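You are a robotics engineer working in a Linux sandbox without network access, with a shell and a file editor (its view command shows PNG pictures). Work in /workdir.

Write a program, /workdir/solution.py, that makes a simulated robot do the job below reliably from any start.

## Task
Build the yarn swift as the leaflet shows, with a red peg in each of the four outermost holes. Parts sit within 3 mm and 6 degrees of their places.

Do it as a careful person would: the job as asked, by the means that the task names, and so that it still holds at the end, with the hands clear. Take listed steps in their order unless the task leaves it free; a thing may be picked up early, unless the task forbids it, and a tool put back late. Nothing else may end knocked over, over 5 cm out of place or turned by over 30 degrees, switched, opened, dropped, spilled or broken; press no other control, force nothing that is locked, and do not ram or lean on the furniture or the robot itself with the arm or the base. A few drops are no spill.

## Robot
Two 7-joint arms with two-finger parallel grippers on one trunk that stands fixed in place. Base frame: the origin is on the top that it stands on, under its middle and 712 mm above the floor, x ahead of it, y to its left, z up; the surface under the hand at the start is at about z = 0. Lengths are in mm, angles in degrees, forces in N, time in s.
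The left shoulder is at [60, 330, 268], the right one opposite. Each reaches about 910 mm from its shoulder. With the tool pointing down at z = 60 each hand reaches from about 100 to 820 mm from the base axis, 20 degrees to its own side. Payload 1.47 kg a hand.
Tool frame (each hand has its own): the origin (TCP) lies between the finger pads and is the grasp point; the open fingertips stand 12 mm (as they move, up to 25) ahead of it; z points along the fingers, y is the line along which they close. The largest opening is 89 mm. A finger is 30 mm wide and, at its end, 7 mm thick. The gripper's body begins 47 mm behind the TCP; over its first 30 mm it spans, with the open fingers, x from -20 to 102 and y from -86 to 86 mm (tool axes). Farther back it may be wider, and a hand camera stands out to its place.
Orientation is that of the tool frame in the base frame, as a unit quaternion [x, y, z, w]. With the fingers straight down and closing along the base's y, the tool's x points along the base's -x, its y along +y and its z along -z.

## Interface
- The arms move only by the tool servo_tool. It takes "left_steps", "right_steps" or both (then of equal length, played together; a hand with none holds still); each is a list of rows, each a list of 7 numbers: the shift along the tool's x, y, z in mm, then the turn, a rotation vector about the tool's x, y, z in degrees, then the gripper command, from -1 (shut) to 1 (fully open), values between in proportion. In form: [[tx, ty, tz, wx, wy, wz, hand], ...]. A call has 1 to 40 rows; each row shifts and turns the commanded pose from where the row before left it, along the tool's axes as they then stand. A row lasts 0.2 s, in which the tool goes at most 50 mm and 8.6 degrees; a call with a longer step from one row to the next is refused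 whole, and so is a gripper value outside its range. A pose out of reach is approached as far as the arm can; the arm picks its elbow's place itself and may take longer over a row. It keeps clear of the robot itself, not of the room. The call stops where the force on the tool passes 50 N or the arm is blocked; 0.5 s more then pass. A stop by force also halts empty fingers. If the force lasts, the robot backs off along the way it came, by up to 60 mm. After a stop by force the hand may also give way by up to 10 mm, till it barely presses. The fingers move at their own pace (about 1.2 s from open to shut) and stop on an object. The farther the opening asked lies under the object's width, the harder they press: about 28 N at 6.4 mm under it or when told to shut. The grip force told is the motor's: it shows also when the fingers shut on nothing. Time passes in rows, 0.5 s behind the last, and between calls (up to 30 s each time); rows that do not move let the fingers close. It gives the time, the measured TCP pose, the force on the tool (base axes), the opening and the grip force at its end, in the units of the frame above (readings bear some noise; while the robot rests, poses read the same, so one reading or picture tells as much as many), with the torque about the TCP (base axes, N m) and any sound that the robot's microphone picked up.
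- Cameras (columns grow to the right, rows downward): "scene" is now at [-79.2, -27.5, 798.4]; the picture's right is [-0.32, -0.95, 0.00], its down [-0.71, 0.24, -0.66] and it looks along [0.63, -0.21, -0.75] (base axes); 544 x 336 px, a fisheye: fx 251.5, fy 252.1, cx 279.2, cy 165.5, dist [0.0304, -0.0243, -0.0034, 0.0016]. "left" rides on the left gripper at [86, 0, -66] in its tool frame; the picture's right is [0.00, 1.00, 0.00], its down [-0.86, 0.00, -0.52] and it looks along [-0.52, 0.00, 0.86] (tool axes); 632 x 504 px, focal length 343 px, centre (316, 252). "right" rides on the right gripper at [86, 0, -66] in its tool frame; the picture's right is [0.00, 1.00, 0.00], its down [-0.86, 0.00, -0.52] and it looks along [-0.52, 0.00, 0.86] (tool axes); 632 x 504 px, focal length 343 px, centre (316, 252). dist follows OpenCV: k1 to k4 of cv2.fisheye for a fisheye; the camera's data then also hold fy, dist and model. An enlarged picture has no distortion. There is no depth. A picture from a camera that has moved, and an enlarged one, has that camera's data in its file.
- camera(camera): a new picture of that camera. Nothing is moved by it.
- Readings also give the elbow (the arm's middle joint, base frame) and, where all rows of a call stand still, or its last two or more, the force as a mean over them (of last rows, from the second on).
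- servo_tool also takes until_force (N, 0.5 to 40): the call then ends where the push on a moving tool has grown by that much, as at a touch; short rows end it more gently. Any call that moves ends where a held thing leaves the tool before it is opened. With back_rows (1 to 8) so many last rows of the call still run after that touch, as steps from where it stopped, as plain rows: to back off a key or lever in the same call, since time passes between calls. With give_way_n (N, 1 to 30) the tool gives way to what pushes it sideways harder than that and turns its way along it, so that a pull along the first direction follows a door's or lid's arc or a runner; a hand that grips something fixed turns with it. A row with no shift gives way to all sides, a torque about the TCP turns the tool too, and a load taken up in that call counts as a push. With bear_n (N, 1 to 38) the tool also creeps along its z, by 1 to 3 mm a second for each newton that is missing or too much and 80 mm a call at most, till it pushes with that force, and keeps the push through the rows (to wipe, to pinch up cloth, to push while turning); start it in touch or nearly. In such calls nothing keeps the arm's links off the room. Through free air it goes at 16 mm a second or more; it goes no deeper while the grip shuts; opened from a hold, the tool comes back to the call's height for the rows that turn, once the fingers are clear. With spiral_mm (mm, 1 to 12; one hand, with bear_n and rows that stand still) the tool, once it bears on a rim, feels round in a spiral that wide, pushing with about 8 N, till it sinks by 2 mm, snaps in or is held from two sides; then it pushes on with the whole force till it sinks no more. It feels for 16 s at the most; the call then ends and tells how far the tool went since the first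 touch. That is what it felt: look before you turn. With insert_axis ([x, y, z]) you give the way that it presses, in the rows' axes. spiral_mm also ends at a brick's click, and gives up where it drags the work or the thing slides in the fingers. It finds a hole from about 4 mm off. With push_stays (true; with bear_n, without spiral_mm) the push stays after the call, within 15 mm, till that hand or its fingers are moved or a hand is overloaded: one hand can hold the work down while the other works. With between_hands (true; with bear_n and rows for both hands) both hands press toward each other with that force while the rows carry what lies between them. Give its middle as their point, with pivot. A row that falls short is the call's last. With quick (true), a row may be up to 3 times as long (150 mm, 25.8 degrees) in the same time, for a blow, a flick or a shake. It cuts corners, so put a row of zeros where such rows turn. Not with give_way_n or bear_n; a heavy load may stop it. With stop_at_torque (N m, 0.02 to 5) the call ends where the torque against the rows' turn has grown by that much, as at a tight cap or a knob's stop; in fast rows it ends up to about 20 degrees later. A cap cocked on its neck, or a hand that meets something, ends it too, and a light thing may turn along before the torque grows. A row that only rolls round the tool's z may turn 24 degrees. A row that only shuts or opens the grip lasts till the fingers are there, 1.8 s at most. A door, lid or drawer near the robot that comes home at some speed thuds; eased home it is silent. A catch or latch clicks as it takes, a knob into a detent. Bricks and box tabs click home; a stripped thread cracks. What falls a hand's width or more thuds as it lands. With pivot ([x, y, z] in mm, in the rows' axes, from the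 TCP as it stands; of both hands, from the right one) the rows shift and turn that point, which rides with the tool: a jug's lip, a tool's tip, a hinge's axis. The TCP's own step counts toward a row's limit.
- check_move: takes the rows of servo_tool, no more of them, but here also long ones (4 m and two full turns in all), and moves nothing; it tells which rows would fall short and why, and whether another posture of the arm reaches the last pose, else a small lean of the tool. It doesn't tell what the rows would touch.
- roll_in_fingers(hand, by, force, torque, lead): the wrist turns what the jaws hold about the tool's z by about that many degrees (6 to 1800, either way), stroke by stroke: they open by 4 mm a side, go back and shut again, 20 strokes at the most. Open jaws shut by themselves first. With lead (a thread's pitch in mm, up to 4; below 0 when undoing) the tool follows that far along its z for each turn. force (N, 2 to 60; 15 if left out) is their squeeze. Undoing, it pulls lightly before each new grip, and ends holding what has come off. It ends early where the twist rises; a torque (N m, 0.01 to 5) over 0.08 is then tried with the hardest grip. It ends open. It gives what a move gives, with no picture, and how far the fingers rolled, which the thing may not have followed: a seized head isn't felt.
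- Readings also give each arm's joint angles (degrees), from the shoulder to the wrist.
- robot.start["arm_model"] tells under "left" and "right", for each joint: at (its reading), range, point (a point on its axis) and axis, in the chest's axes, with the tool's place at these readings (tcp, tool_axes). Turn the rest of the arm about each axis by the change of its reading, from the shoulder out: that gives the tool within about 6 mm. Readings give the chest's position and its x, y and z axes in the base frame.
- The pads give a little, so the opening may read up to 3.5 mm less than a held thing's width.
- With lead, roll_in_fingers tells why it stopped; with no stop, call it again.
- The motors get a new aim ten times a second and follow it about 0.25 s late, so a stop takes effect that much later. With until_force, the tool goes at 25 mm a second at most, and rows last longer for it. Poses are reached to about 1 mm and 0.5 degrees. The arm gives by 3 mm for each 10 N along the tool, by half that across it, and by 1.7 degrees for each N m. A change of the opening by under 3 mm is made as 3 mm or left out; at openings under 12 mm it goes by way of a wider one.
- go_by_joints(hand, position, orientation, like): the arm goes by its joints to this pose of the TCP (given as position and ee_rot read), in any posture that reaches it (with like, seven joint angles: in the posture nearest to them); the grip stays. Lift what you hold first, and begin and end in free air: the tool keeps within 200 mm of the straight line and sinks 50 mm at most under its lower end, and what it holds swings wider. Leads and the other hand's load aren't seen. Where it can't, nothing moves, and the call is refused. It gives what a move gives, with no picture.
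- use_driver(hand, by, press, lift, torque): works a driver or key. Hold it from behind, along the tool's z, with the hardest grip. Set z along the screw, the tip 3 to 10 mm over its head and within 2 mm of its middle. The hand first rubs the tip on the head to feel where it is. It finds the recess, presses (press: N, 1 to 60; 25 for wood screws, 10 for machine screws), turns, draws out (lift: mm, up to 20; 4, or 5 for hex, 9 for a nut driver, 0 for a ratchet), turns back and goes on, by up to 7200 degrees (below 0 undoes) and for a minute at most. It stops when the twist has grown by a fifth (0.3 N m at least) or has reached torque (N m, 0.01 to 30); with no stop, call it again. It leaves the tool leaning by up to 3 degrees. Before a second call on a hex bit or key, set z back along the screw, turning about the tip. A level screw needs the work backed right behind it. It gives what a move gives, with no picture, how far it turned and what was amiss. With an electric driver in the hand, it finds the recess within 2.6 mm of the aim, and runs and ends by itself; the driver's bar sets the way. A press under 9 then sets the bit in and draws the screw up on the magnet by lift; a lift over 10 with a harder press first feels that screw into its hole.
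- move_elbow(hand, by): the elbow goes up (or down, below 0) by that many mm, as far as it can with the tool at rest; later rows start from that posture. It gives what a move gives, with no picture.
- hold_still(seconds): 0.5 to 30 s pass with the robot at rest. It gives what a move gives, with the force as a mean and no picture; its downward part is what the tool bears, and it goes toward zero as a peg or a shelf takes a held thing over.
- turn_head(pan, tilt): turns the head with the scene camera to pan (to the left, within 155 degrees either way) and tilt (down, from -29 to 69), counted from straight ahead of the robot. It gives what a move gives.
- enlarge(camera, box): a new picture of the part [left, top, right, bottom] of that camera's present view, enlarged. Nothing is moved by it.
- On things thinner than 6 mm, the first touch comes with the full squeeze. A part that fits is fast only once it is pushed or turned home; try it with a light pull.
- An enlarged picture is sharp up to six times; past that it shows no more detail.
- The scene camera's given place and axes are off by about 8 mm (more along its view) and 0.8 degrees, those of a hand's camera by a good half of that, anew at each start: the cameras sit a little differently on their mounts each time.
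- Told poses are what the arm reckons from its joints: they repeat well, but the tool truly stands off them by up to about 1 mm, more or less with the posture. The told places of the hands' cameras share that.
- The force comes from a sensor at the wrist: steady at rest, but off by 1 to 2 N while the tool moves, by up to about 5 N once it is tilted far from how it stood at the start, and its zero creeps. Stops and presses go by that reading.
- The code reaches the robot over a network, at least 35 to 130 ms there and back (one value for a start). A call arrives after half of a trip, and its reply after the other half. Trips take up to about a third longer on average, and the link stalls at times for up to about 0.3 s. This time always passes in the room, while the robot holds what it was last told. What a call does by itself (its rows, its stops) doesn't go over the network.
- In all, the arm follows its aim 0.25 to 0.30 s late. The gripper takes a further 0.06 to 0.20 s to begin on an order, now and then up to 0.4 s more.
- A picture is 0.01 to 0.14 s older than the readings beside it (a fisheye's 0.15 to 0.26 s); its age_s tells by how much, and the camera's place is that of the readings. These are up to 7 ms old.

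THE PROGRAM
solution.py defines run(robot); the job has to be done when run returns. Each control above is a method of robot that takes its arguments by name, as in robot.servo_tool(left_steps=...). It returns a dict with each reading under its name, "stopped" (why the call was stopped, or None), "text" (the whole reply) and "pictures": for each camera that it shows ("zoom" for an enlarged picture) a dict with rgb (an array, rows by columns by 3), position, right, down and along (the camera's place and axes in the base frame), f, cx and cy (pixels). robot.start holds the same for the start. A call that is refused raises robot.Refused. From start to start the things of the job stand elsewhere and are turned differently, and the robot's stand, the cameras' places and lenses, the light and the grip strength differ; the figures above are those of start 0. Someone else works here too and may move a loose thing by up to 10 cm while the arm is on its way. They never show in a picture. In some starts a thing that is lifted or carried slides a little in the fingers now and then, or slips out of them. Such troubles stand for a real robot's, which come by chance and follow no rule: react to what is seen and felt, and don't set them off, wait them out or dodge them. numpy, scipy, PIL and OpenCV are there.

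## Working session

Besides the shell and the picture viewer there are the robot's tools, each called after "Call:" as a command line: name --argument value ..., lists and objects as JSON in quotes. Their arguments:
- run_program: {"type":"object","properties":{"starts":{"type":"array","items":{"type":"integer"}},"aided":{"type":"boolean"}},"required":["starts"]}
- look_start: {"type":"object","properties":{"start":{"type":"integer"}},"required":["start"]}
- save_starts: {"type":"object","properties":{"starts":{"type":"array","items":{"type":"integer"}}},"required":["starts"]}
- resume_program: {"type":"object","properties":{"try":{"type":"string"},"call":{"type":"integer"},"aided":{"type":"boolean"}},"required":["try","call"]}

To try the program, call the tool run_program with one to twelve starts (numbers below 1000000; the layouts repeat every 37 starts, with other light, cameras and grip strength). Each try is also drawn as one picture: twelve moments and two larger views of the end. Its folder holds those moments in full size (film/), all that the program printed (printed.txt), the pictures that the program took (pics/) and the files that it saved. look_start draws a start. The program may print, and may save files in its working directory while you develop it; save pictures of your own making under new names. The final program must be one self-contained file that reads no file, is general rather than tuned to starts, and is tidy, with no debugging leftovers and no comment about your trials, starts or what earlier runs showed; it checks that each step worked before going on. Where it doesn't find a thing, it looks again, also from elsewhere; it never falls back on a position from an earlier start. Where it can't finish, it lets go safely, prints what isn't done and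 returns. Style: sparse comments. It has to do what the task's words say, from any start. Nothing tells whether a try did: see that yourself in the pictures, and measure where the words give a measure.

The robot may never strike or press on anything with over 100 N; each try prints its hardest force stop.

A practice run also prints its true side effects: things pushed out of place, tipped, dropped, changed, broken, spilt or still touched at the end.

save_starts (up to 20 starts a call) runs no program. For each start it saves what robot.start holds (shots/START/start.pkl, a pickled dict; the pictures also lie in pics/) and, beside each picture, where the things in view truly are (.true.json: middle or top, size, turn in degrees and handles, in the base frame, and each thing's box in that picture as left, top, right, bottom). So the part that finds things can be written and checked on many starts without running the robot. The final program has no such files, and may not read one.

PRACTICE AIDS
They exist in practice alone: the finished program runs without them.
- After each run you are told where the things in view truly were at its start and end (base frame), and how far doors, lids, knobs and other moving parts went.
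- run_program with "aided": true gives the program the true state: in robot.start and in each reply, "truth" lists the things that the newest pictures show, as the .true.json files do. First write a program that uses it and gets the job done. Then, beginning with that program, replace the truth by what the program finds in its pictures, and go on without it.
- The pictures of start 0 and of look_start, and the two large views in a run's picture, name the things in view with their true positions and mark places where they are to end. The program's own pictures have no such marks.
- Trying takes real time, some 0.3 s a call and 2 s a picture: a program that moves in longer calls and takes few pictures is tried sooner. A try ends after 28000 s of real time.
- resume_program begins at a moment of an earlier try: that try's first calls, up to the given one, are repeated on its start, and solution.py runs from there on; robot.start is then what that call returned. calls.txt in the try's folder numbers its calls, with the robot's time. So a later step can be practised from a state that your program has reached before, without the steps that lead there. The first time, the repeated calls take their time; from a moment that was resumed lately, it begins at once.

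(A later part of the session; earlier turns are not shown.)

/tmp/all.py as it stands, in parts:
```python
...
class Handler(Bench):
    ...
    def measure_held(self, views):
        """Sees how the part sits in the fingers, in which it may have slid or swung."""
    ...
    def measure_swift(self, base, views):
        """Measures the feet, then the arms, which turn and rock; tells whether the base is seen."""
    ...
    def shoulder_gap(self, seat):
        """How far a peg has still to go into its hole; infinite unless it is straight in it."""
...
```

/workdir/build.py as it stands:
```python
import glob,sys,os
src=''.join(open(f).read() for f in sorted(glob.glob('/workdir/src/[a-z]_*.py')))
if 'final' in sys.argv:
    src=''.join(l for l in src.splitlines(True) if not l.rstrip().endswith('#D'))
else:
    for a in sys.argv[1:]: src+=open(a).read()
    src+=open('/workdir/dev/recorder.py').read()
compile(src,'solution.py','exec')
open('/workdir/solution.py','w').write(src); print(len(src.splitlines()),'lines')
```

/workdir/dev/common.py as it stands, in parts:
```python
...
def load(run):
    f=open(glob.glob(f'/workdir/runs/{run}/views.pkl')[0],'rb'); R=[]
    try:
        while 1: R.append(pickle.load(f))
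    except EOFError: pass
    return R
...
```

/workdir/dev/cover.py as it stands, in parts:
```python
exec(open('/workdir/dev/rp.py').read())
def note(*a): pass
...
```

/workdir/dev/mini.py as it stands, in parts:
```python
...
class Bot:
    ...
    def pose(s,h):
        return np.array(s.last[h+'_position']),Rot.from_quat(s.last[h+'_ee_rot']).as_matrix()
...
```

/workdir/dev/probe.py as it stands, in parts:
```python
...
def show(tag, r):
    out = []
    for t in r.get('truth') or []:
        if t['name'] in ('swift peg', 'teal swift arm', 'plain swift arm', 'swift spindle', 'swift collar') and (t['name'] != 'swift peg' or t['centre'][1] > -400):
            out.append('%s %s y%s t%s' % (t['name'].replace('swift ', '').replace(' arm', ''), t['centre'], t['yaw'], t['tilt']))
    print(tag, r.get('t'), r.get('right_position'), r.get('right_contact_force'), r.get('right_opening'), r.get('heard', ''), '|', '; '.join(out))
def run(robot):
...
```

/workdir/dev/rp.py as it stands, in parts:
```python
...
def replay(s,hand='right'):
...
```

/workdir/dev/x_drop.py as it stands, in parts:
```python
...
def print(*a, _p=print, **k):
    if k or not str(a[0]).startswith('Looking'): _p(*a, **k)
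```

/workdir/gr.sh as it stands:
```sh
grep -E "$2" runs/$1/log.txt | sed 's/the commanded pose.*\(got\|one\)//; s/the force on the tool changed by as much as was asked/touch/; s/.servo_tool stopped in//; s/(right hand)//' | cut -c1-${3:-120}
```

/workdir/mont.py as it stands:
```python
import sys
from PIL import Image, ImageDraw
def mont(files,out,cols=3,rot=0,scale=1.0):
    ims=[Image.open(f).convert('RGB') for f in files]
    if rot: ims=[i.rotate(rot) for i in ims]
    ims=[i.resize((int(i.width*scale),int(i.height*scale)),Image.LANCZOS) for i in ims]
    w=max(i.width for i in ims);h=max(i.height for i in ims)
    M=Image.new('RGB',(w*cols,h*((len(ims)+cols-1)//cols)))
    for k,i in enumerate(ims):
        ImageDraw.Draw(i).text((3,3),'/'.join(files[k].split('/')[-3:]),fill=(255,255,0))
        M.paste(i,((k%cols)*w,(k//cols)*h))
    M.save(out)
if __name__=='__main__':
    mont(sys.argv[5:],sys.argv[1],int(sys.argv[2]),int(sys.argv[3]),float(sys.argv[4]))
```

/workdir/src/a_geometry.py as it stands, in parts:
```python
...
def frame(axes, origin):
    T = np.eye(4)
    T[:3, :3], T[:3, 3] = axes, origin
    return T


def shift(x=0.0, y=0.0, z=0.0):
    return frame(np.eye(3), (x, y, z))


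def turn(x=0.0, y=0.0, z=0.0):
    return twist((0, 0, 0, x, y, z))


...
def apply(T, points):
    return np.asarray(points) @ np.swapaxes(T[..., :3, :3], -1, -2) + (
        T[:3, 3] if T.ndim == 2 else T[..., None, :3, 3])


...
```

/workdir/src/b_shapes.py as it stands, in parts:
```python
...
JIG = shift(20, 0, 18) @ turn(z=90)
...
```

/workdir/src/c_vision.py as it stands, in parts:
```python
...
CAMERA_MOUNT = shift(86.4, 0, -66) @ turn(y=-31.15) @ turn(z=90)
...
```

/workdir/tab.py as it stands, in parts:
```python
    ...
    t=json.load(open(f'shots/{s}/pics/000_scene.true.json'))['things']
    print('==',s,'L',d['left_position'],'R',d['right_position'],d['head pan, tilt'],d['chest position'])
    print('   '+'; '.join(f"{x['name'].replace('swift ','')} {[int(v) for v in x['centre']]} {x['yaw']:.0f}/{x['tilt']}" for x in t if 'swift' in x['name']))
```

```bash
cd /workdir && cat src/e_arm.py; python - <<'E'
import json,glob
f=sorted(glob.glob('/workdir/shots/*/pics/*.true.json')+glob.glob('/workdir/shots/*/*.true.json'))[0]
print(f); j=json.load(open(f)); print(json.dumps(j)[:1500])
E
```

```text
# ---------------------------------------------------------------- moving

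class Trouble(Exception):
    """A step went wrong in a way that another attempt may mend."""


HAND_BODY = [box((-22, 38), (-52, 52), (-75, -47)), box((-32, 32), (-52, 52), (-110, -80)),
             box((-59, -32), (-18, 18), (-126, -84)), box((69, 103), (-15, 15), (-84, -48)),
             box((45, 75), (-7, 7), (-120, -84)),
             post(0, 0, 52, (-220, -120)), post(0, 0, 70, (-330, -230))]
BODY_POINTS = np.vstack([surface(s, s.half[0] / 2 if s.is_round else 13) for s in HAND_BODY])


@cache
def hand_points(opening):
    tip, y = finger_reach(opening), opening / 2
    links = [(x, s * (y + 17 + 31 * t), tip - 38 - 30 * t)
             for x in (-9, 9) for s in (-1, 1) for t in np.linspace(0, 1, 5)]
    return np.vstack([BODY_POINTS, links] + [surface(s, 10) for s in finger_solids(opening)])


def hand_solids(pose, opening):
    links = box((-9, 9), (-opening / 2 - 48, opening / 2 + 48), (-47, -25))
    return [solid.moved(pose) for solid in HAND_BODY + finger_solids(opening) + [links]]


def tool_pose(point, yaw, pitch=0.0):
    """Fingers down with the camera toward yaw; a positive pitch lowers the camera."""
    return shift(*point) @ turn(z=yaw) @ turn(x=180) @ turn(y=-pitch)


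def lifted(pose, height):
    return shift(z=height) @ pose


def column(pose, height):
    return [lifted(pose, z) for z in np.linspace(0, height, int(abs(height) / 15) + 2)]


def backed(pick, distance):
    """The tool drawn back from a grip, as straight up as the open fingers allow."""
    closing = pick[:3, 1]
    return shift(*unit(UP - closing * closing[2]) * distance) @ pick


def is_clear(poses, points, solids, margin):
    """Whether the points keep their margin (one, or one for each pose) from the solids."""
    if len(poses) * len(points) > 5000 and not is_clear(poses, points[::11], solids, margin):
        return False
    cloud = apply(np.array(poses), points)
    margin = np.broadcast_to(margin, len(poses))[:, None]
    low, high = cloud.min(1) - margin, cloud.max(1) + margin
    for solid in solids:
        centre, extent = solid.pose[:3, 3], np.abs(solid.pose[:3, :3]) @ solid.half
        near = ((low < centre + extent) & (high > centre - extent)).all(1)
        if near.any() and (solid.distance(cloud[near]) < margin[near]).any():
            return False
    return True


class Arm:
    def __init__(self, robot, name, readings):
        self.robot, self.name, self.readings = robot, name, readings
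        shoulder = np.add(readings["chest position"], robot.start["arm_model"][name]["point"][0])
        self.base = shoulder * (1, 1, 0)
        self.mount_error = np.zeros(6)
        self.grip_command = 1.0

    @property
    def pose(self):
        axes = Rotation.from_quat(self.readings[f"{self.name}_ee_rot"]).as_matrix()
        return frame(axes, self.readings[f"{self.name}_position"])

    @property
    def opening(self):
        return self.readings[f"{self.name}_opening"]

    @property
    def joints(self):
        return list(self.readings[f"{self.name}_joint angles"])

    def to_polar(self, pose):
        """Azimuth, radius, height, spin and two leans, all reckoned round the arm's base."""
        offset = pose[:3, 3] - self.base
        axes = turn(z=-heading(offset)) @ pose
        lean = unit(np.array([axes[1, 2], -axes[0, 2], 0])) * angle(-UP, axes[:3, 2])
        spin = heading((turn(*-lean) @ axes)[:, 0])
        return np.array([heading(offset), norm(offset[:2]), offset[2], spin, *lean[:2]])

    def from_polar(self, q):
        azimuth, radius, height, spin, *lean = np.moveaxis(np.array(q, float), -1, 0)

        def turns(*vector):
            return Rotation.from_rotvec(np.stack(np.broadcast_arrays(*vector), -1), degrees=True)

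        poses = np.zeros(radius.shape + (4, 4)) + shift(*self.base)
        poses[..., :3, :3] = (turns(0, 0, azimuth) * turns(*lean, 0) * turns(0, 0, spin)
                              * turns(180, 0, 0)).as_matrix()
        poses[..., :3, 3] += turns(0, 0, azimuth).apply(np.stack([radius, 0 * radius, height], -1))
        return poses

    def strain(self, pose):
        """A cost for holding the tool so; infinite where the arm surely cannot."""
        q = self.to_polar(pose)
        wrist = norm((apply(pose, (0, 0, -270)) - self.base)[:2])
        if not 170 < wrist < 700 or q[1] < 85 or abs(q[0]) > 130 or abs(q[3]) > 155:
            return np.inf
        cramped = max(0, np.interp(q[2], (40, 130), (220, 190)) - wrist)
        return (q[3] / 100) ** 4 + max(0, 205 - wrist, wrist - 650) / 12 + cramped / 2

    def sweep(self, start, end, bulge=0.0, lag=0.0):
        """Poses round the base, swinging outward by bulge and spinning early or late by lag."""
        a, b = self.to_polar(start), self.to_polar(end)
        d = b - a
        length = norm(np.r_[np.radians(d[0]) * max(a[1], b[1]), d[1:3]]) + 2 * abs(bulge)
        turning = abs(d[0] + d[3]) + abs(lag) * 2 + norm(d[4:])
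        swing = np.array([0, bulge, 0, lag, 0, 0])
        t = np.linspace(0, 1, 2 * int(max(length / 40, turning / 7)) + 3)[:, None]
        return list(self.from_polar(a + d * t + swing * np.sin(np.pi * t)))

    def row(self, step):
        return [float(v) for v in step] + [self.grip_command]

    def can_follow(self, *paths):
        poses = [self.pose]
        for path in paths:
            poses += path[:-2:len(path) // 16 + 1] + path[-2:]
        rows = [self.row(untwist(inv(a) @ b)) for a, b in zip(poses, poses[1:])]
        try:
            reply = self.robot.check_move(**{f"{self.name}_steps": rows})
        except self.robot.Refused:
            return False
        return "fall short" not in reply["text"]

    def play(self, rows, **options):
        """Returns why the rows were stopped, or None."""
        for i in range(0, len(rows), 40):
            reply = self.robot.servo_tool(**{f"{self.name}_steps": rows[i:i + 40]}, **options)
            self.readings.update(reply)
            if reply["stopped"]:
                return reply["stopped"]
        return None

    def move(self, poses, stride=45.0, touch=None, **options):
        """Follows the poses. With touch (N) it may end early, and tells whether it did."""
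        steps, last = [], self.pose
        for pose in poses:
            step = untwist(inv(last) @ pose)
            n = int(max(norm(step[:3]) / stride, norm(step[3:]) / 8.4)) + 1
            steps += [np.r_[apply(turn(*-step[3:] * i / n), step[:3]), step[3:]] / n
                      for i in range(n)]
            last = pose
        steps = np.vstack([steps, np.zeros((2, 6))])
        # Shifts count in tenths of a mm; what rounding takes from one row goes to the next.
        steps[:, :3] = np.diff(steps[:, :3].cumsum(0).round(1), axis=0, prepend=0)
        if touch:
            options["until_force"] = touch
        stopped = self.play([self.row(step) for step in steps], **options)
        if stopped and (not touch or "left the tool" in stopped):
            raise Trouble(stopped)
        if not stopped and norm(self.pose[:3, 3] - last[:3, 3]) > 10:
            raise Trouble("the arm fell short")
        return bool(stopped)

    def set_fingers(self, opening):
        self.grip_command = float(np.clip(opening / 44.5 - 1, -1, 1))
        if self.play([self.row(np.zeros(6))]):
            self.play([self.row(np.zeros(6))])

    def shut(self, width):
        self.set_fingers(0)
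        if not width - 5 < self.opening < width + 5:
            raise Trouble("the fingers didn't shut on what they were to take")

    def raise_elbow(self):
        self.readings.update(self.robot.move_elbow(hand=self.name, by=100))

    def unwind(self, azimuth, radius, height):
        """Goes to a pose by the joints, so that the third ends in the middle of its range."""
        pose = self.from_polar((azimuth, radius, height, 0, 0, 0))
        with suppress(self.robot.Refused):
            self.readings.update(self.robot.go_by_joints(
                hand=self.name, position=pose[:3, 3].tolist(),
                orientation=Rotation.from_matrix(pose[:3, :3]).as_quat().tolist(),
                like=[float(azimuth), -15, 0, 115, 0, 80, 0]))

    def view(self, picture):
        return View(picture, self.mount_error, self.pose[:3, 3], self.opening)

    def look(self):
        self.readings.update(self.robot.camera(camera=self.name))
        return self.view(self.readings["pictures"][self.name])

    def zoom(self, view, point, radius):
        """An enlarged view of what lies within the radius of a point."""
        half = np.clip(view.f * radius / norm(point - view.pose[:3, 3]), 45, 240)
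        centre = np.clip(view.project(point), half, view.size - half)
        corners = [int(v) for v in (*(centre - half), *(centre + half))]
        return self.view(self.robot.enlarge(camera=self.name, box=corners)["pictures"]["zoom"])
/workdir/shots/0/pics/000_left.true.json
{"time_s": 0.0, "things": [{"name": "swift cross foot", "centre": [365.0, -140.0, 18.0], "size": [220.0, 40.0, 24.0], "yaw": -90.0, "tilt": 0, "foot_top_z": [6.0, 30.0], "box": [13, 0, 301, 54]}, {"name": "swift collar", "centre": [223.0, -325.0, 17.0], "size": [40.0, 40.0, 22.0], "yaw": -18.0, "tilt": 0, "foot_top_z": [6.0, 28.0]}, {"name": "plain swift arm", "centre": [150.0, -205.0, 15.0], "size": [360.0, 32.0, 18.0], "yaw": -90.0, "tilt": 0, "foot_top_z": [6.0, 24.0]}, {"name": "teal swift arm", "centre": [150.0, -595.0, 15.0], "size": [360.0, 32.0, 18.0], "yaw": -90.0, "tilt": 0, "foot_top_z": [6.0, 24.0]}, {"name": "swift peg", "centre": [255.0, -630.0, 53.0], "size": [22.0, 22.0, 92.0], "yaw": -90.0, "tilt": 0, "foot_top_z": [7.0, 99.0]}, {"name": "swift peg", "centre": [255.0, -715.0, 53.0], "size": [22.0, 22.0, 92.0], "yaw": -90.0, "tilt": 0, "foot_top_z": [7.0, 99.0]}, {"name": "swift peg", "centre": [345.0, -630.0, 53.0], "size": [22.0, 22.0, 92.0], "yaw": -90.0, "tilt": 0, "foot_top_z": [7.0, 99.0]}, {"name": "swift peg", "centre": [345.0, -715.0, 53.0], "size": [22.0, 22.0, 92.0], "yaw": -90.0, "tilt": 0, "foot_top_z": [7.0, 99.0]}, {"name": "jute pouch", "centre": [635.0, -143.0, 310.0], "size": [98.0, 72.0, 182.0], "yaw": -90.0, "tilt": 2, "foot_top_z": [218.0, 402.0], "box": [115, 433, 207, 504]}, {"name": "sealed crayon case", "centre": [625.0, 87.0, 422.0], "size": [183.0, 24.0, 168.0], "yaw": -90.0, "tilt": 0, "foot_top_z": [338.0, 506.0]}, {"name": "twine 
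```

```bash
cd /workdir && ls keep/175 | grep png | awk -F_ '$1>=255 && $1<=300' | tr '\n' ' '; python mont.py pics/v175a.png 4 0 0.5 keep/175/{259,264,268,271,274,277,281}_right.png keep/175/292_right.png keep/175/{482,486,490,493,497,508}_right.png keep/175/{517,521}_right.png
```

```text
256_right.png 257_zoom.png 259_right.png 260_zoom.png 264_right.png 265_zoom.png 268_right.png 269_zoom.png 271_right.png 272_zoom.png 274_right.png 275_zoom.png 277_right.png 278_zoom.png 281_right.png 282_zoom.png 289_right.png 292_right.png 295_right.png 298_right.png 
```

View /workdir/pics/v175a.png

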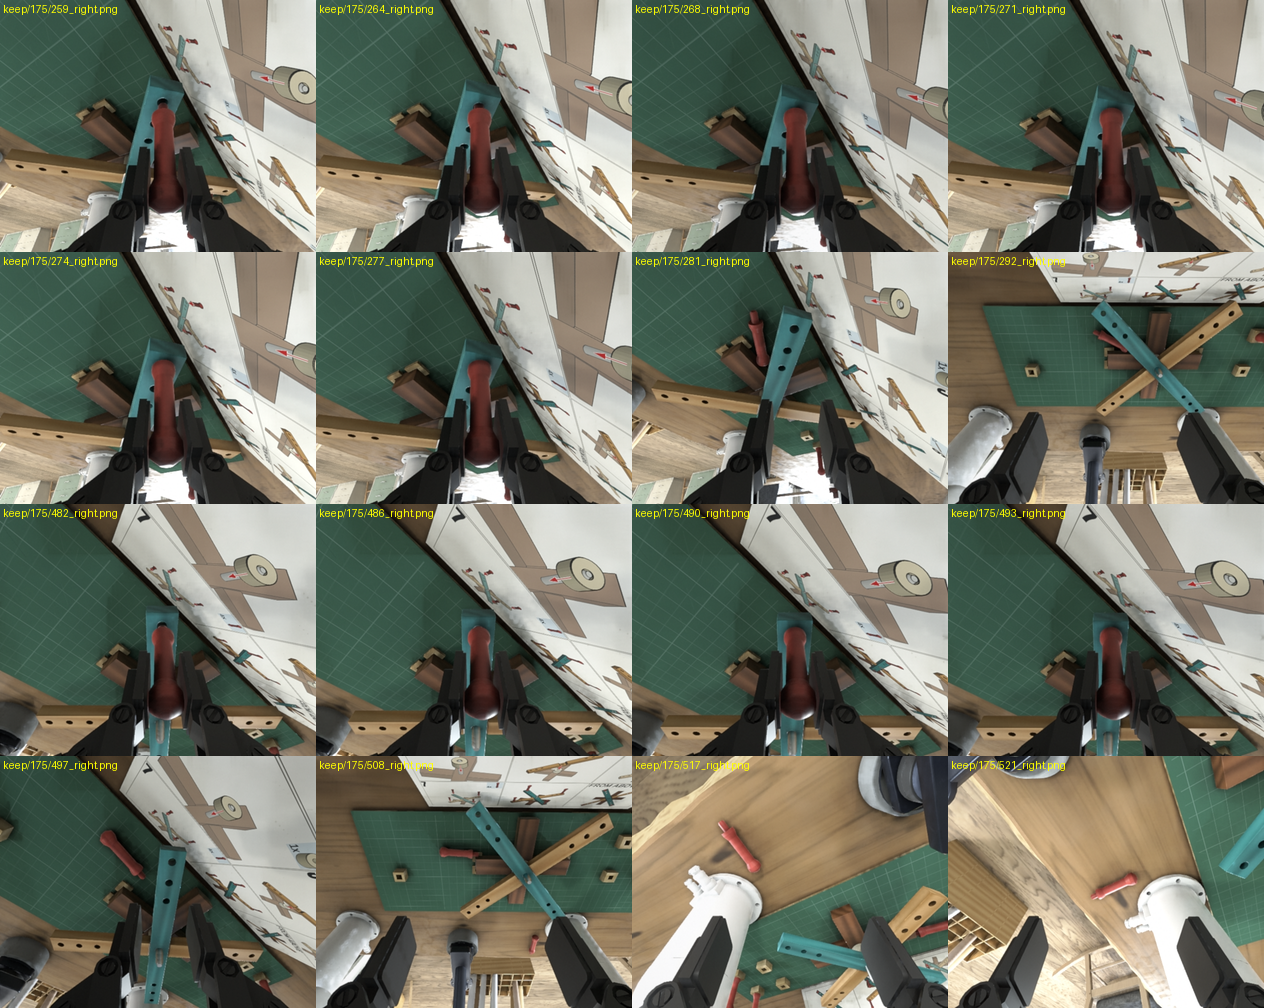

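```bash
cd /workdir; cat dev/recorder.py; cat dev/rel.py | head -60; python build.py
```

```text
# ================================================================ development only
import pickle, time, traceback
np.set_printoptions(precision=1, suppress=True, linewidth=200)
_LOG = open('log.txt', 'w')
_REC = open('views.pkl', 'wb')
_S = dict(truth={}, n=0, job=None, calls=0, t=0)
_NAMES = {'cross foot': 'swift cross foot', 'collar': 'swift collar', 'plain arm': 'plain swift arm', 'teal arm': 'teal swift arm',
          'peg': 'swift peg', 'spindle': 'swift spindle', 'bottom foot': 'swift bottom foot'}
def note(*a):
    print('[%d %.0f]' % (_S['calls'], _S['t']), *a, file=_LOG, flush=True)
def moved(a, b):
    return np.r_[b[:3, 3] - a[:3, 3], untwist(b @ inv(a))[3:]]
def truth(part, pose):
    c = [t for t in _S['truth'] or [] if t['name'] == _NAMES[part.name]]
    if not c or pose is None: return ''
    t = min(c, key=lambda t: norm(pose[:3, 3] - t['centre']))
    return 'T %s %s/%s e%s' % (t['centre'], t['yaw'], t['tilt'], np.round(pose[:3, 3] - t['centre'], 1))
class _Robot:
    def __init__(s, r): s._r = r; s.start = r.start; s.Refused = r.Refused
    def __getattr__(s, name):
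        f = getattr(s._r, name)
        def call(**kw):
            _S['calls'] += 1
            r = f(**kw)
            _S['t'] = r.get('t', _S['t'])
            if name == 'camera': _S['truth'] = r.get('truth')
            if name == 'check_move':
                if 'fall short' in r['text']: note('   .check', r['text'][:150])
            elif r.get('stopped') or r.get('heard') or 'out of reach' in r['text'] and name != 'move_elbow':
                h = _S['job'].arm.name if _S['job'].arm else 'right'
                note('   .%s' % name, r.get('stopped'), r.get('heard', ''), 'OUT OF REACH' * ('out of reach' in r['text']), r.get(h + '_position'), r.get(h + '_contact_force'), r.get(h + '_opening'))
            return r
        return call
_view = Arm.view
def _rec_view(self, picture):
    v = _view(self, picture); v.id = _S['n']; _S['n'] += 1
    j = _S['job']
    pickle.dump(dict(id=v.id, png=cv2.imencode('.png', v.rgb, [cv2.IMWRITE_PNG_COMPRESSION, 1])[1], pic={k: x for k, x in picture.items() if k != 'rgb'},
                     tool=self.pose, opening=self.opening, mount=self.mount_error.copy(), truth=_S['truth'], tint=getattr(j, 'tint', None), board=j.board,
                     parts=[(p.name, p.pose) for p in j.parts], held=j.parts.index(j.held) if j.held else None, in_hand=getattr(j, 'in_hand', None), arm=self.name,
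                     readings={k: x for k, x in self.readings.items() if k not in ('pictures', 'truth', 'text')}), _REC)
    _REC.flush()
    return v
Arm.view = _rec_view
_init = Job.__init__
def _job_init(self, robot):
    _init(self, robot); _S['job'] = self
Job.__init__ = _job_init
_run = run
def run(robot):
    t0, c0 = time.time(), time.process_time()
    try:
        _run(_Robot(robot))
    except Exception:
        note('CRASH', traceback.format_exc()); print('CRASH', traceback.format_exc()[-200:])
    note('real %.0f cpu %.0f pictures %d' % (time.time() - t0, time.process_time() - c0, _S['n']))
# per peg release: bar, true peg z before -> after, bar tilt before/after, number of pegs in, KICK
exec(open('/workdir/dev/common.py').read())
for run in sys.argv[1:]:
    R=load(run); out=[]
    for i in range(1,len(R)-1):
        a,b=R[i],R[i+1]
        if a['held'] is None or a['held']<6 or b['held'] is not None: continue
        P=[p for _,p in b['parts']]; peg=P[a['held']]
        if peg is None or P[4] is None or P[5] is None or a['truth'] is None: continue
        j,s=min(((j,s) for j in (4,5) for s in (-1,1)),key=lambda js:norm(apply(P[js[0]],(165*js[1],0,40))-peg[:3,3]))
        hole=apply(P[j],(165*s,0,9))
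        if norm(hole[:2]-peg[:2,3])>5: continue
        v=mkview(a)
        e,h=apply(inv(peg),[v.pose[:3,3],hole]); d=h-e; p=e-d*(e[:2]@d[:2])/(d[:2]@d[:2])
        def near(r):
            c=[t for t in r['truth'] if t['name']=='swift peg']
            return min(c,key=lambda t:norm(peg[:3,3]-t['centre'])) if c else None
        ta,tb=near(a),near(b)
        def tl(r,n): return [t['tilt'] for t in r['truth'] if t['name']==n]
        kick=tb is None or norm(np.subtract(ta['centre'],tb['centre']))>6
        nin=sum(1 for q in P[6:] if q is not None and 90<q[2,3]<112)
        F=a['readings'][a['arm']+'_contact_force']
        out.append('%s%s n%d g%.1f z%d>%s F%s%s'%('pt'[j-4],'-+'[int(hole[0]>285)],nin,-31-p[2],ta['centre'][2],'%d'%tb['centre'][2] if tb else '?',np.round(F,1)[2],' KICK' if kick else ''))
    print(run[4:],' | '.join(out))
2109 lines
```

Call:
run_program --starts '[175,183,180]' --aided true

```text
start 175: the program ran to its end; ended at 569 s after 419 calls; force stops 0; side effects: none; picture: runs/098_start175/film.png
truly, at the start (base frame, mm): swift cross foot middle [377.0, 211.0, 17.0], turned -86.0 degrees; swift spindle middle [255.0, 150.0, 50.0], turned -90.0 degrees; swift collar middle [246.0, 89.0, 17.0], turned 101.0 degrees; plain swift arm middle [150.0, 45.0, 15.0], turned -90.0 degrees; teal swift arm middle [171.0, -465.0, 15.0], turned -98.0 degrees; swift peg middle [255.0, -380.0, 53.0], turned -90.0 degrees; swift peg middle [255.0, -465.0, 53.0], turned -90.0 degrees; swift peg middle [345.0, -380.0, 53.0], turned -90.0 degrees; yarn swift leaflet middle [510.0, -150.0, 133.0], turned -90.0 degrees; twine roll middle [624.0, -133.0, 322.0], turned -90.0 degrees; twine roll middle [624.0, -197.0, 246.0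], turned -90.0 degrees; big clear tub middle [624.0, -197.0, 296.0], turned -90.0 degrees; twine roll middle [624.0, -197.0, 322.0], turned -90.0 degrees; felt pen middle [629.0, 87.0, 295.0], turned -165.0 degrees; jute pouch middle [635.0, 107.0, 310.0], turned -90.0 degrees; twine roll middle [624.0, -261.0, 246.0], turned -90.0 degrees
truly, at the end (base frame, mm): swift cross foot middle [284.0, -150.0, 18.0], turned 180.0 degrees; swift spindle middle [285.0, -151.0, 54.0], turned -121.0 degrees; swift collar middle [284.0, -150.0, 41.0], turned 77.0 degrees; plain swift arm middle [286.0, -151.0, 61.0], turned 135.0 degrees; teal swift arm middle [285.0, -150.0, 61.0], turned 45.0 degrees; swift peg middle [403.0, -34.0, 101.0], turned -31.0 degrees; swift peg middle [402.0, -268.0, 101.0], turned -45.0 degrees; swift peg middle [168.0, -266.0, 101.0], turned -47.0 degrees; swift peg middle [169.0, -34.0, 101.0], turned 3.0 degrees; coloured pencil middle [610.0, -463.0, 308.0], turned -167.0 degrees; coloured pencil middle [610.0, -501.0, 308.0], turned -133.0 degrees; coloured pencil middle [610.0, -520.0, 308.0], turned -146.0 degrees; coloured pencil middle [617.0, -470.0, 307.0], turned 117.0 degrees; coloured pencil middle [616.0, -528.0, 307.0], turned -155.0 degrees; jute pouch middle [635.0, -492.0, 310.0], turned -90.0 degrees; coloured pencil middle [652.0, -503.0, 310.0], turned 95.0 degrees
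Looking again: stopped in row 14 (right hand): the held thing left the tool; the commanded pose is now the measured one
Looking again: the plain arm lies the other way up
The yarn swift is built.

start 183: the program ran to its end; ended at 475 s after 345 calls; force stops 0; side effects: none; picture: runs/098_start183/film.png
truly, at the start (base frame, mm): swift cross foot middle [334.0, -32.0, 18.0], turned -95.0 degrees; swift spindle middle [255.0, -50.0, 50.0], turned -90.0 degrees; swift collar middle [370.0, -286.0, 17.0], turned -57.0 degrees; plain swift arm middle [169.0, -94.0, 15.0], turned -102.0 degrees; teal swift arm middle [149.0, -569.0, 15.0], turned -86.0 degrees; swift peg middle [255.0, -580.0, 53.0], turned -90.0 degrees; swift peg middle [255.0, -665.0, 53.0], turned -90.0 degrees; swift peg middle [345.0, -580.0, 53.0], turned -90.0 degrees; swift peg middle [345.0, -665.0, 53.0], turned -90.0 degrees; felt pen middle [612.0, -80.0, 302.0], turned -99.0 degrees; jute pouch middle [635.0, -93.0, 310.0], turned -90.0 degrees; sealed crayon case middle [625.0, 136.0, 422.0], turned -90.0 degrees; twine roll middle [623.0, -333.0, 322.0], turned -90.0 degrees; twine roll middle [623.0, -333.0, 246.0], turned -90.0 degrees; twine roll middle [623.0, -397.0, 322.0], turned -90.0 degrees; big clear tub middle [623.0, -397.0, 296.0], turned -90.0 degrees
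truly, at the end (base frame, mm): swift cross foot middle [284.0, -350.0, 18.0], turned 180.0 degrees; swift spindle middle [284.0, -350.0, 54.0], turned -149.0 degrees; swift collar middle [285.0, -350.0, 41.0], turned -65.0 degrees; plain swift arm middle [285.0, -351.0, 61.0], turned 134.0 degrees; teal swift arm middle [284.0, -351.0, 61.0], turned 45.0 degrees; swift peg middle [402.0, -236.0, 103.0], turned -15.0 degrees; swift peg middle [400.0, -469.0, 101.0], turned -45.0 degrees; swift peg middle [167.0, -467.0, 99.0], turned -107.0 degrees; swift peg middle [169.0, -233.0, 101.0], turned 0.0 degrees; coloured pencil middle [610.0, -701.0, 308.0], turned -133.0 degrees; coloured pencil middle [610.0, -721.0, 308.0], turned -146.0 degrees; coloured pencil middle [617.0, -671.0, 307.0], turned 117.0 degrees; coloured pencil middle [616.0, -728.0, 307.0], turned -155.0 degrees; paper towel roll middle [590.0, 433.0, 302.0], turned 90.0 degrees; coloured pencil middle [623.0, -714.0, 305.0], turned 143.0 degrees; jute pouch middle [635.0, -692.0, 310.0], turned -90.0 degrees
truly, parts that move: left socket flap turns from 0 (shut) to 95 (open) degrees: -0 at the start, -0 to -0 on the way, -0 at the end
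The yarn swift is built.

start 180: the program ran to its end; ended at 499 s after 355 calls; force stops 0; side effects: none; picture: runs/098_start180/film.png
truly, at the start (base frame, mm): swift cross foot middle [397.0, 3.0, 18.0], turned -123.0 degrees; swift collar middle [346.0, -403.0, 17.0], turned 3.0 degrees; plain swift arm middle [150.0, -155.0, 15.0], turned -90.0 degrees; teal swift arm middle [153.0, -607.0, 15.0], turned 71.0 degrees; swift peg middle [255.0, -580.0, 53.0], turned -90.0 degrees; swift peg middle [255.0, -665.0, 53.0], turned -90.0 degrees; swift peg middle [345.0, -580.0, 53.0], turned -90.0 degrees; swift peg middle [345.0, -665.0, 53.0], turned -90.0 degrees; felt pen middle [612.0, -80.0, 302.0], turned -99.0 degrees; felt pen middle [612.0, -95.0, 302.0], turned 50.0 degrees; jute pouch middle [635.0, -93.0, 310.0], turned -90.0 degrees; felt pen middle [612.0, -124.0, 298.0], turned 56.0 degrees; felt pen middle [629.0, -113.0, 295.0], turned -165.0 degrees; sealed crayon case middle [625.0, 136.0, 422.0], turned -90.0 degrees; twine roll middle [623.0, -333.0, 246.0], turned -90.0 degrees; twine roll middle [623.0, -333.0, 322.0], turned -90.0 degrees
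truly, at the end (base frame, mm): swift cross foot middle [285.0, -350.0, 18.0], turned -180.0 degrees; swift spindle middle [285.0, -350.0, 54.0], turned -150.0 degrees; swift collar middle [285.0, -350.0, 41.0], turned 21.0 degrees; plain swift arm middle [284.0, -350.0, 61.0], turned 135.0 degrees; teal swift arm middle [284.0, -350.0, 61.0], turned -135.0 degrees; swift peg middle [401.0, -235.0, 103.0], turned -15.0 degrees; swift peg middle [400.0, -467.0, 101.0], turned -45.0 degrees; swift peg middle [166.0, -466.0, 99.0], turned -106.0 degrees; swift peg middle [168.0, -233.0, 101.0], turned 0.0 degrees; coloured pencil middle [610.0, -701.0, 308.0], turned -133.0 degrees; coloured pencil middle [610.0, -721.0, 308.0], turned -146.0 degrees; coloured pencil middle [617.0, -671.0, 307.0], turned 117.0 degrees; coloured pencil middle [616.0, -728.0, 307.0], turned -155.0 degrees; paper towel roll middle [590.0, 433.0, 302.0], turned 90.0 degrees; jute pouch middle [635.0, -692.0, 310.0], turned -90.0 degrees; coloured pencil middle [654.0, -683.0, 310.0], turned -10.0 degrees
truly, parts that move: left socket flap turns from 0 (shut) to 95 (open) degrees: -0 at the start, -0 to -0 on the way, -0 at the end
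The yarn swift is built.
```

```bash
cd /workdir && cp dev/final_097.py solution.py; ./gr.sh 098_start175 "=====|gap|straighten|align" 170 | sed -n '/===== peg/,$p' | head -70; cat dev/rp.py; cat dev/common.py
```

```text
[244 333] ===== peg
[262 355] align [  0.6   0.1 -24.6] 0.1
[265 358] align [-0.8  0.1 -0. ] 0.2
[268 361] align [ 1.  -0.  -0.4] 0.3
[271 363] align [-0.4  0.3  0.7] 0.1
[275 379] gap 10.2 (10.9) z 111.6 miss 0.1 off 0.8 T [402.0, -34.0, 112.0] -30.0/0 e[-0.8  0.2 -0.4]
[275 379] straighten [ 0.6 -0.1 -0. ] 0.00
[279 383] gap 1.0 (1.4) z 102.2 miss 0.0 off 0.6 T [402.0, -33.0, 103.0] -30.0/0 e[-0.6 -0.6 -0.8]
[283 386] gap -0.4 (0.7) z 100.4 miss 0.0 off 1.3 T [402.0, -33.0, 101.0] -30.0/0 e[-0.7 -1.  -0.6]
[288 392] ===== peg
[306 412] align [  0.4   1.2 -25.3] 0.6
[309 415] align [-0.8 -0.9 -0.5] 0.9
[312 417] align [0.5 0.2 0.3] 0.4
[316 434] gap 9.6 (9.6) z 110.5 miss 0.1 off 0.1 T [168.0, -265.0, 111.0] -45.0/1 e[-1.  -0.9 -0.5]
[316 434] straighten [ 0.8 -0.6 -0. ] 0.00
[320 437] gap 1.8 (1.7) z 102.7 miss 0.3 off 0.3 T [168.0, -265.0, 104.0] -45.0/1 e[-0.9 -0.5 -1.3]
[324 440] gap 0.4 (0.5) z 100.5 miss 0.1 off 0.3 T [168.0, -265.0, 101.0] -45.0/1 e[-1.  -0.6 -0.5]
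[329 446] ===== peg
[347 465] align [  0.1  -3.  -28.1] 0.8
[350 468] align [-0.   0.1 -0.7] 0.4
[354 485] gap 8.8 (9.2) z 109.1 miss 0.4 off 0.6 T [400.0, -267.0, 110.0] -45.0/0 e[-0.1 -0.7 -0.9]
[354 485] straighten [ 0.6  0.4 -0. ] 0.00
[359 490] gap 0.5 (0.8) z 100.1 miss 0.8 off 0.9 T [401.0, -267.0, 101.0] -45.0/0 e[-1.4 -0.7 -0.9]
[364 496] ===== peg
[382 518] align [ -0.    0.1 -24. ] 0.4
[385 521] align [-0.   0.4  0.4] 0.4
[389 537] gap 9.0 (9.4) z 109.4 miss 0.3 off 0.6 T [168.0, -33.0, 110.0] 3.0/1 e[-0.4 -0.3 -0.6]
[389 537] straighten [ 1.  -0.5 -0. ] 0.00
[392 540] straighten [ 0.6 -0.7 -0. ] 0.00
[395 543] straighten [-0.2  0.2 -0. ] 0.00
[399 547] gap 0.5 (0.7) z 101.2 miss 0.3 off 0.3 T [169.0, -34.0, 102.0] 2.0/1 e[ 0.   0.  -0.8]
"""offline access to an unaided run's pictures: j, V = replay('168')"""
exec(open('/workdir/dev/common.py').read())
import json
def replay(s,hand='right'):
    D=f'/workdir/keep/{s}/'
    rob=FakeRobot(); j=Job(rob); rd=dict(rob.start)
    j.arm=Arm(rob,hand,rd); j.idle=Arm(rob,'left' if hand=='right' else 'right',rd)
    def V(n,opening=88.7):
        f=glob.glob(D+'%03d_*.json'%n)[0]
        p=json.load(open(f)); p['rgb']=cv2.imread(f[:-4]+'png')[...,::-1].copy()
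        axes=np.column_stack([p[k] for k in ('right','down','along')]); R=axes@CAMERA_MOUNT[:3,:3].T
        v=View(p,j.arm.mount_error,np.array(p['position'])-R@CAMERA_MOUNT[:3,3],opening); v.id=n; return v
    c=D+'cal.pkl'
    if not os.path.exists(c):
        N=sorted(int(os.path.basename(f).split('_')[0]) for f in glob.glob(D+f'*_{hand}.json'))[1:]
        far=[V(n) for n in N[:4]]; near=iter([V(n) for n in N[4:7]])
        j.board,share=mat_in_views(far); j.furnish()
        j.go=lambda e: True; j.arm.raise_elbow=lambda:0; j.arm.look=lambda: next(near)
        assert j.calibrate(far)
        del j.go
        j.tint=np.median(np.vstack([v.tones[is_green(v.tones)] for v in far]),0)
        pickle.dump((j.board,j.arm.mount_error,j.tint),open(c,'wb'))
    j.board,m,j.tint=pickle.load(open(c,'rb')); j.arm.mount_error[:]=m; j.furnish(); j.list_parts()
    return j,V
import glob,pickle,sys,time,os
src=''.join(open(f).read() for f in sorted(glob.glob('/workdir/src/[a-y]_*.py')))
open('/tmp/all.py','w').write(src)
exec(compile(src,'/tmp/all.py','exec'))
def note(*a): print(*a)
np.set_printoptions(precision=2,suppress=True,linewidth=170)
def overlay(view,items,scale=2,crop=None):
    im=cv2.resize(view.rgb,None,fx=scale,fy=scale,interpolation=cv2.INTER_CUBIC)
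    for it in items:
        shape,pose=it[:2]; others=it[2] if len(it)>2 else ()
        _,px,_,_=view.outline(shape,pose,others)
        for u in px:
            cv2.circle(im,tuple(int(round(v*16)) for v in ((u+.5)*scale-.5)),14,(255,0,255),-1,cv2.LINE_AA,4)
    if crop is not None: im=im[int(crop[1]*scale):int(crop[3]*scale),int(crop[0]*scale):int(crop[2]*scale)]
    return im
def save(ims,name='/workdir/pics/a.png',cols=2):
    h=max(i.shape[0] for i in ims);w=max(i.shape[1] for i in ims)
    M=np.zeros((h*((len(ims)+cols-1)//cols),w*cols,3),'u1')
    for k,i in enumerate(ims): M[k//cols*h:k//cols*h+i.shape[0],k%cols*w:k%cols*w+i.shape[1]]=i
    cv2.imwrite(name,M[...,::-1])
SHAPES={'cross foot':CROSS_FOOT,'collar':COLLAR,'plain arm':PLAIN_ARM,'teal arm':TEAL_ARM,'peg':PEG,'spindle':SPINDLE,'bottom foot':BOTTOM_FOOT}
def moved(a, b): return np.r_[b[:3, 3] - a[:3, 3], untwist(b @ inv(a))[3:]]
def truth(*a): return ''
def load(run):
    f=open(glob.glob(f'/workdir/runs/{run}/views.pkl')[0],'rb'); R=[]
    try:
        while 1: R.append(pickle.load(f))
    except EOFError: pass
    return R
def mkview(r,mount=None):
    v=View(dict(r['pic'],rgb=cv2.imdecode(r['png'],1)),r['mount'] if mount is None else mount,r['tool'][:3,3],r['opening']); v.id=r['id']; return v
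class FakeRobot:
    start=pickle.load(open('/workdir/shots/1/start.pkl','rb'))
    class Refused(Exception): pass
    def check_move(s,**k): return dict(text='every row is in reach')
def mkjob(r):
    rob=FakeRobot(); j=Job(rob); rd=dict(r['readings']); j.arm=Arm(rob,r['arm'],rd); j.idle=Arm(rob,'left' if r['arm']=='right' else 'right',rd)
    j.arm.mount_error[:]=r['mount']; j.board=r['board']; j.tint=r['tint']; j.furnish()
    if hasattr(j,'list_parts'): j.list_parts()
    else: j.parts=[Part(n,SHAPES[n]) for n,_ in r['parts']]
    for p,(n,P) in zip(j.parts,r['parts']): p.pose=P
    if r['held'] is not None: j.held=j.parts[r['held']]; j.in_hand=r['in_hand']
    return j
import collections
def why(j,f):
    """run f and tally which solid blocked which caller"""
    global is_clear
    old=is_clear; C=collections.Counter(); od=Solid.distance; last=[0]
    def dist(s,p): last[0]=s; return od(s,p)
    def spy(*a):
        ok=old(*a)
        if not ok:
            fr=sys._getframe(1); s=last[0]
            C[(fr.f_code.co_name,fr.f_lineno,str(s.pose[:3,3].round()),str(s.half.round()))]+=1
        return ok
    is_clear=spy; Solid.distance=dist; t=time.time(); r=f(); is_clear=old; Solid.distance=od
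    for k,n in C.most_common(int(os.environ.get("N",6))): print('   ',n,*k)
    print('    %.1fs'%(time.time()-t),flush=True); return r
```

```bash
cd /workdir && grep -n "TEAL_ROCK\|LAP_PLAY\|ARM_HEIGHT\|PEG_SHOULDER" src/b_shapes.py; sed -n 125,171p src/b_shapes.py; cat > /tmp/r175.py <<'E'
exec(open('/workdir/dev/rp.py').read())
j,V=replay('175')
print(j.board[:3,3],j.arm.mount_error)
def tool(n):
    p=json.load(open(f'/workdir/keep/175/{n:03d}_right.json'))
    axes=np.column_stack([p[k] for k in ('right','down','along')])
    return frame(axes,p['position'])@inv(CAMERA_MOUNT)
def seq(ns,yaw,pegs):
    hub=j.board@JIG
    foot,cross,sp,col,plain,teal=j.parts[:6]
    foot.pose=hub; 
    for s,p in zip(j.stack,j.parts[1:6]): p.pose=s.pose
    # teal at yaw
    teal.pose=shift(*teal.centre)@turn(z=yaw); plain.pose=teal.pose@turn(z=90)
    seat=j.holes[3]
    peg=j.parts[6]; j.held=peg; j.width=17
    for p in j.parts[7:]: p.pose=None
    if pegs: j.parts[7].pose=j.holes[2].pose
    for k,n in enumerate(ns):
        T=tool(n); j.arm.readings['right_position']=T[:3,3]; j.arm.readings['right_ee_rot']=Rotation.from_matrix(T[:3,:3]).as_quat(); j.arm.readings['right_opening']=18.
        if k==0:
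            j.in_hand=inv(T)@shift(*(T[:3,3]-33*(-T[:3,2])))
        vs=[V(n,18),V(n+1,18)]
        j.close_look=lambda base,pt: (j.measure_held(vs), j.measure_swift(base,vs))[1]
        import io,contextlib
        b=io.StringIO()
        with contextlib.redirect_stdout(b): g=j.shoulder_gap(seat)
        L=b.getvalue().strip().split('\n')
        ends=[apply(teal.pose,(s*165,0,40))[2] for s in (-1,1)]
        print(n,'tool z %.1f'%T[2,3],L[-1],'| hole z near/far %.1f %.1f'%tuple(ends),'hub',teal.centre, 'peg',peg.centre)
seq([256,259,264,268,271,274,277],45,0)
seq([479,482,486,490,493],45,1)
seq([573,576,580,583,587,590],45,0)
E
python /tmp/r175.py 2>&1 | tail -30
```

```text
143:PEG_HOLES, PEG_SHOULDER = (105, 135, 165), -31
144:ARM_HEIGHT = 43  # over the middle of the feet
145:LAP_PLAY = 1.4  # how far one arm turns before it takes the other along
146:TEAL_ROCK = 1.9  # how far the same play lets an end of the teal arm rest above or below level


class Lines(Shape):
    """Fixed edges, or painted lines if bright."""

    def __init__(self, edges, bright=False):
        self.edges, self.bright = np.array(edges), bright

    def outline(self, eye):
        edges = self.edges[facing(self.edges, eye).max(1) > 0.05]
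        return edges[:, 0], edges[:, 1]


def rectangle(x, y, half_x, half_y, z, pitch):
    corners = [(x + a * half_x, y + b * half_y, z) for a, b in ((1, 1), (1, -1), (-1, -1), (-1, 1))]
    return [e for i in range(4) for e in line_edge(corners[i - 1], corners[i], Z, Z, pitch)]


PEG_HOLES, PEG_SHOULDER = (105, 135, 165), -31
ARM_HEIGHT = 43  # over the middle of the feet
LAP_PLAY = 1.4  # how far one arm turns before it takes the other along
TEAL_ROCK = 1.9  # how far the same play lets an end of the teal arm rest above or below level
BOTTOM_FOOT = Bar("brown", (220, 40, 24), 1, 13.3)
CROSS_FOOT = Bar("brown", (220, 40, 24), -1, 13.3)
PLAIN_ARM = Bar("beech", (360, 32, 18), 1, 13.4, PEG_HOLES)
TEAL_ARM = Bar("teal", (360, 32, 18), -1, 13.4, PEG_HOLES)
COLLAR = Turned("cream", [(19, -11), (20, -10), (20, 10), (19, 11)],
                [post(0, 0, 20, (-11, 11))], bore=13)
SPINDLE = Turned("steel", [(4.1, -44), (6, -41.5), (6, 39), (3.8, 44)], [post(0, 0, 6, (-44, 44))])
PEG = Turned("red", [(3.5, -46), (4.95, -43.5), (4.95, -31), (10, -31), (10, -26.5), (7.5, -17),
                     (7.5, 26), (11, 34.5), (10.7, 41), (4.2, 46)],
             [post(0, 0, 5, (-46, -31)), post(0, 0, 10, (-31, -22)), post(0, 0, 7.5, (-22, 30)),
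              post(0, 0, 11, (30, 46))])
PINS = (SPINDLE, PEG)
THREADED = (COLLAR, PLAIN_ARM, TEAL_ARM)  # these go over the spindle

MAT_TOP = 6.0
MAT_EDGE = Lines(rectangle(0, 0, 140, 380, MAT_TOP, 6))
MAT_GRID = Lines([((x + d, y, MAT_TOP), X, Z, Z) for x in range(-120, 120, 20)
                  for y in range(-360, 361, 20) for d in (7, 13)] +
                 [((x, y + d, MAT_TOP), Y, Z, Z) for x in range(-120, 121, 20)
                  for y in range(-360, 360, 20) for d in (7, 13)], bright=True)
WALL_THINGS = 270  # how far beyond the middle of the board they begin
JIG = shift(20, 0, 18) @ turn(z=90)
SPINDLE_STAND = shift(-10, 300, 50)
PEG_STANDS = [shift(x, y, 53) for y in (-230, -315) for x in (-10, 80)]

cal [-4.86  0.33 -1.84 -0.28  0.07 -0.25 -7.75  5.74  0.    0.    0.    1.01] [ 265.62 -150.3     0.      0.      0.      0.01] [0.76 0.71 0.61] [0.82 0.75 0.82] 0.69
[ 265.62 -150.3     0.  ] [-4.86  0.33 -1.84 -0.28  0.07 -0.25]
256 tool z 180.7 gap 46.1 (45.7) z 147.0 miss 0.2 off 0.6 | hole z near/far 100.8 100.4 hub [ 285.76 -149.97   60.6 ] peg [402.68 -32.24 146.99]
259 tool z 153.9 gap 19.2 (18.8) z 120.3 miss 0.5 off 0.7 | hole z near/far 100.9 100.8 hub [ 285.72 -149.8    60.85] peg [401.95 -33.27 120.28]
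264 tool z 144.0 gap 11.9 (11.6) z 110.5 miss 0.2 off 0.6 | hole z near/far 103.8 98.2 hub [ 285.66 -150.01   60.99] peg [401.68 -33.16 110.45]
268 tool z 136.3 gap 4.3 (4.0) z 102.7 miss 0.1 off 0.6 | hole z near/far 103.5 98.1 hub [ 285.7  -150.03   60.83] peg [401.64 -33.03 102.71]
271 tool z 134.0 gap 2.2 (1.9) z 100.4 miss 0.1 off 0.6 | hole z near/far 103.3 97.9 hub [ 285.6  -149.91   60.62] peg [401.52 -32.93 100.44]
274 tool z 134.0 gap 2.1 (1.5) z 100.4 miss 0.2 off 1.1 | hole z near/far 103.3 97.8 hub [ 285.59 -149.97   60.55] peg [401.82 -32.72 100.43]
277 tool z 132.3 gap 0.7 (0.2) z 98.7 miss 0.2 off 0.9 | hole z near/far 104.6 97.5 hub [ 285.49 -149.85   61.07] peg [401.78 -32.64  98.7 ]
479 tool z 177.0 gap 45.4 (45.7) z 144.3 miss 2.5 off 2.5 | hole z near/far 103.0 99.2 hub [ 287.52 -147.83   61.08] peg [401.74 -28.76 144.32]
482 tool z 150.1 gap 18.3 (18.3) z 117.6 miss 0.5 off 0.5 | hole z near/far 102.3 99.3 hub [ 287.59 -147.84   60.8 ] peg [403.65 -30.54 117.64]
486 tool z 141.5 gap 9.6 (9.7) z 109.1 miss 0.5 off 0.5 | hole z near/far 102.6 99.6 hub [ 287.75 -147.89   61.11] peg [403.7  -30.75 109.13]
490 tool z 134.2 gap 2.5 (2.5) z 101.8 miss 0.4 off 0.4 | hole z near/far 102.4 99.4 hub [ 287.91 -147.96   60.89] peg [403.82 -30.72 101.78]
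493 tool z 133.2 gap 1.1 (1.2) z 100.7 miss 0.4 off 0.5 | hole z near/far 102.0 99.7 hub [ 288.08 -147.66   60.83] peg [403.91 -30.55 100.71]
573 tool z 179.9 gap 45.6 (46.1) z 145.9 miss 0.2 off 0.6 | hole z near/far 100.4 100.8 hub [ 286.18 -149.25   60.6 ] peg [411.49 -43.13 145.9 ]
576 tool z 154.0 gap 19.4 (19.6) z 120.0 miss 0.2 off 0.3 | hole z near/far 100.5 100.7 hub [ 285.99 -149.57   60.6 ] peg [411.42 -42.67 119.98]
580 tool z 143.2 gap 8.5 (8.6) z 109.2 miss 0.1 off 0.2 | hole z near/far 100.3 100.8 hub [ 285.38 -150.22   60.53] peg [410.89 -43.5  109.17]
583 tool z 142.9 gap 8.2 (7.8) z 109.4 miss 0.4 off 0.7 | hole z near/far 100.5 100.7 hub [ 285.3  -150.2    60.61] peg [402.54 -33.87 109.35]
587 tool z 136.0 gap 1.8 (1.3) z 102.7 miss 0.3 off 0.6 | hole z near/far 100.8 100.4 hub [ 285.3  -150.23   60.62] peg [402.75 -33.74 102.66]
590 tool z 134.1 gap 0.7 (0.3) z 100.9 miss 0.3 off 0.6 | hole z near/far 101.6 99.8 hub [ 284.94 -150.18   60.71] peg [402.06 -33.38 100.91]
```

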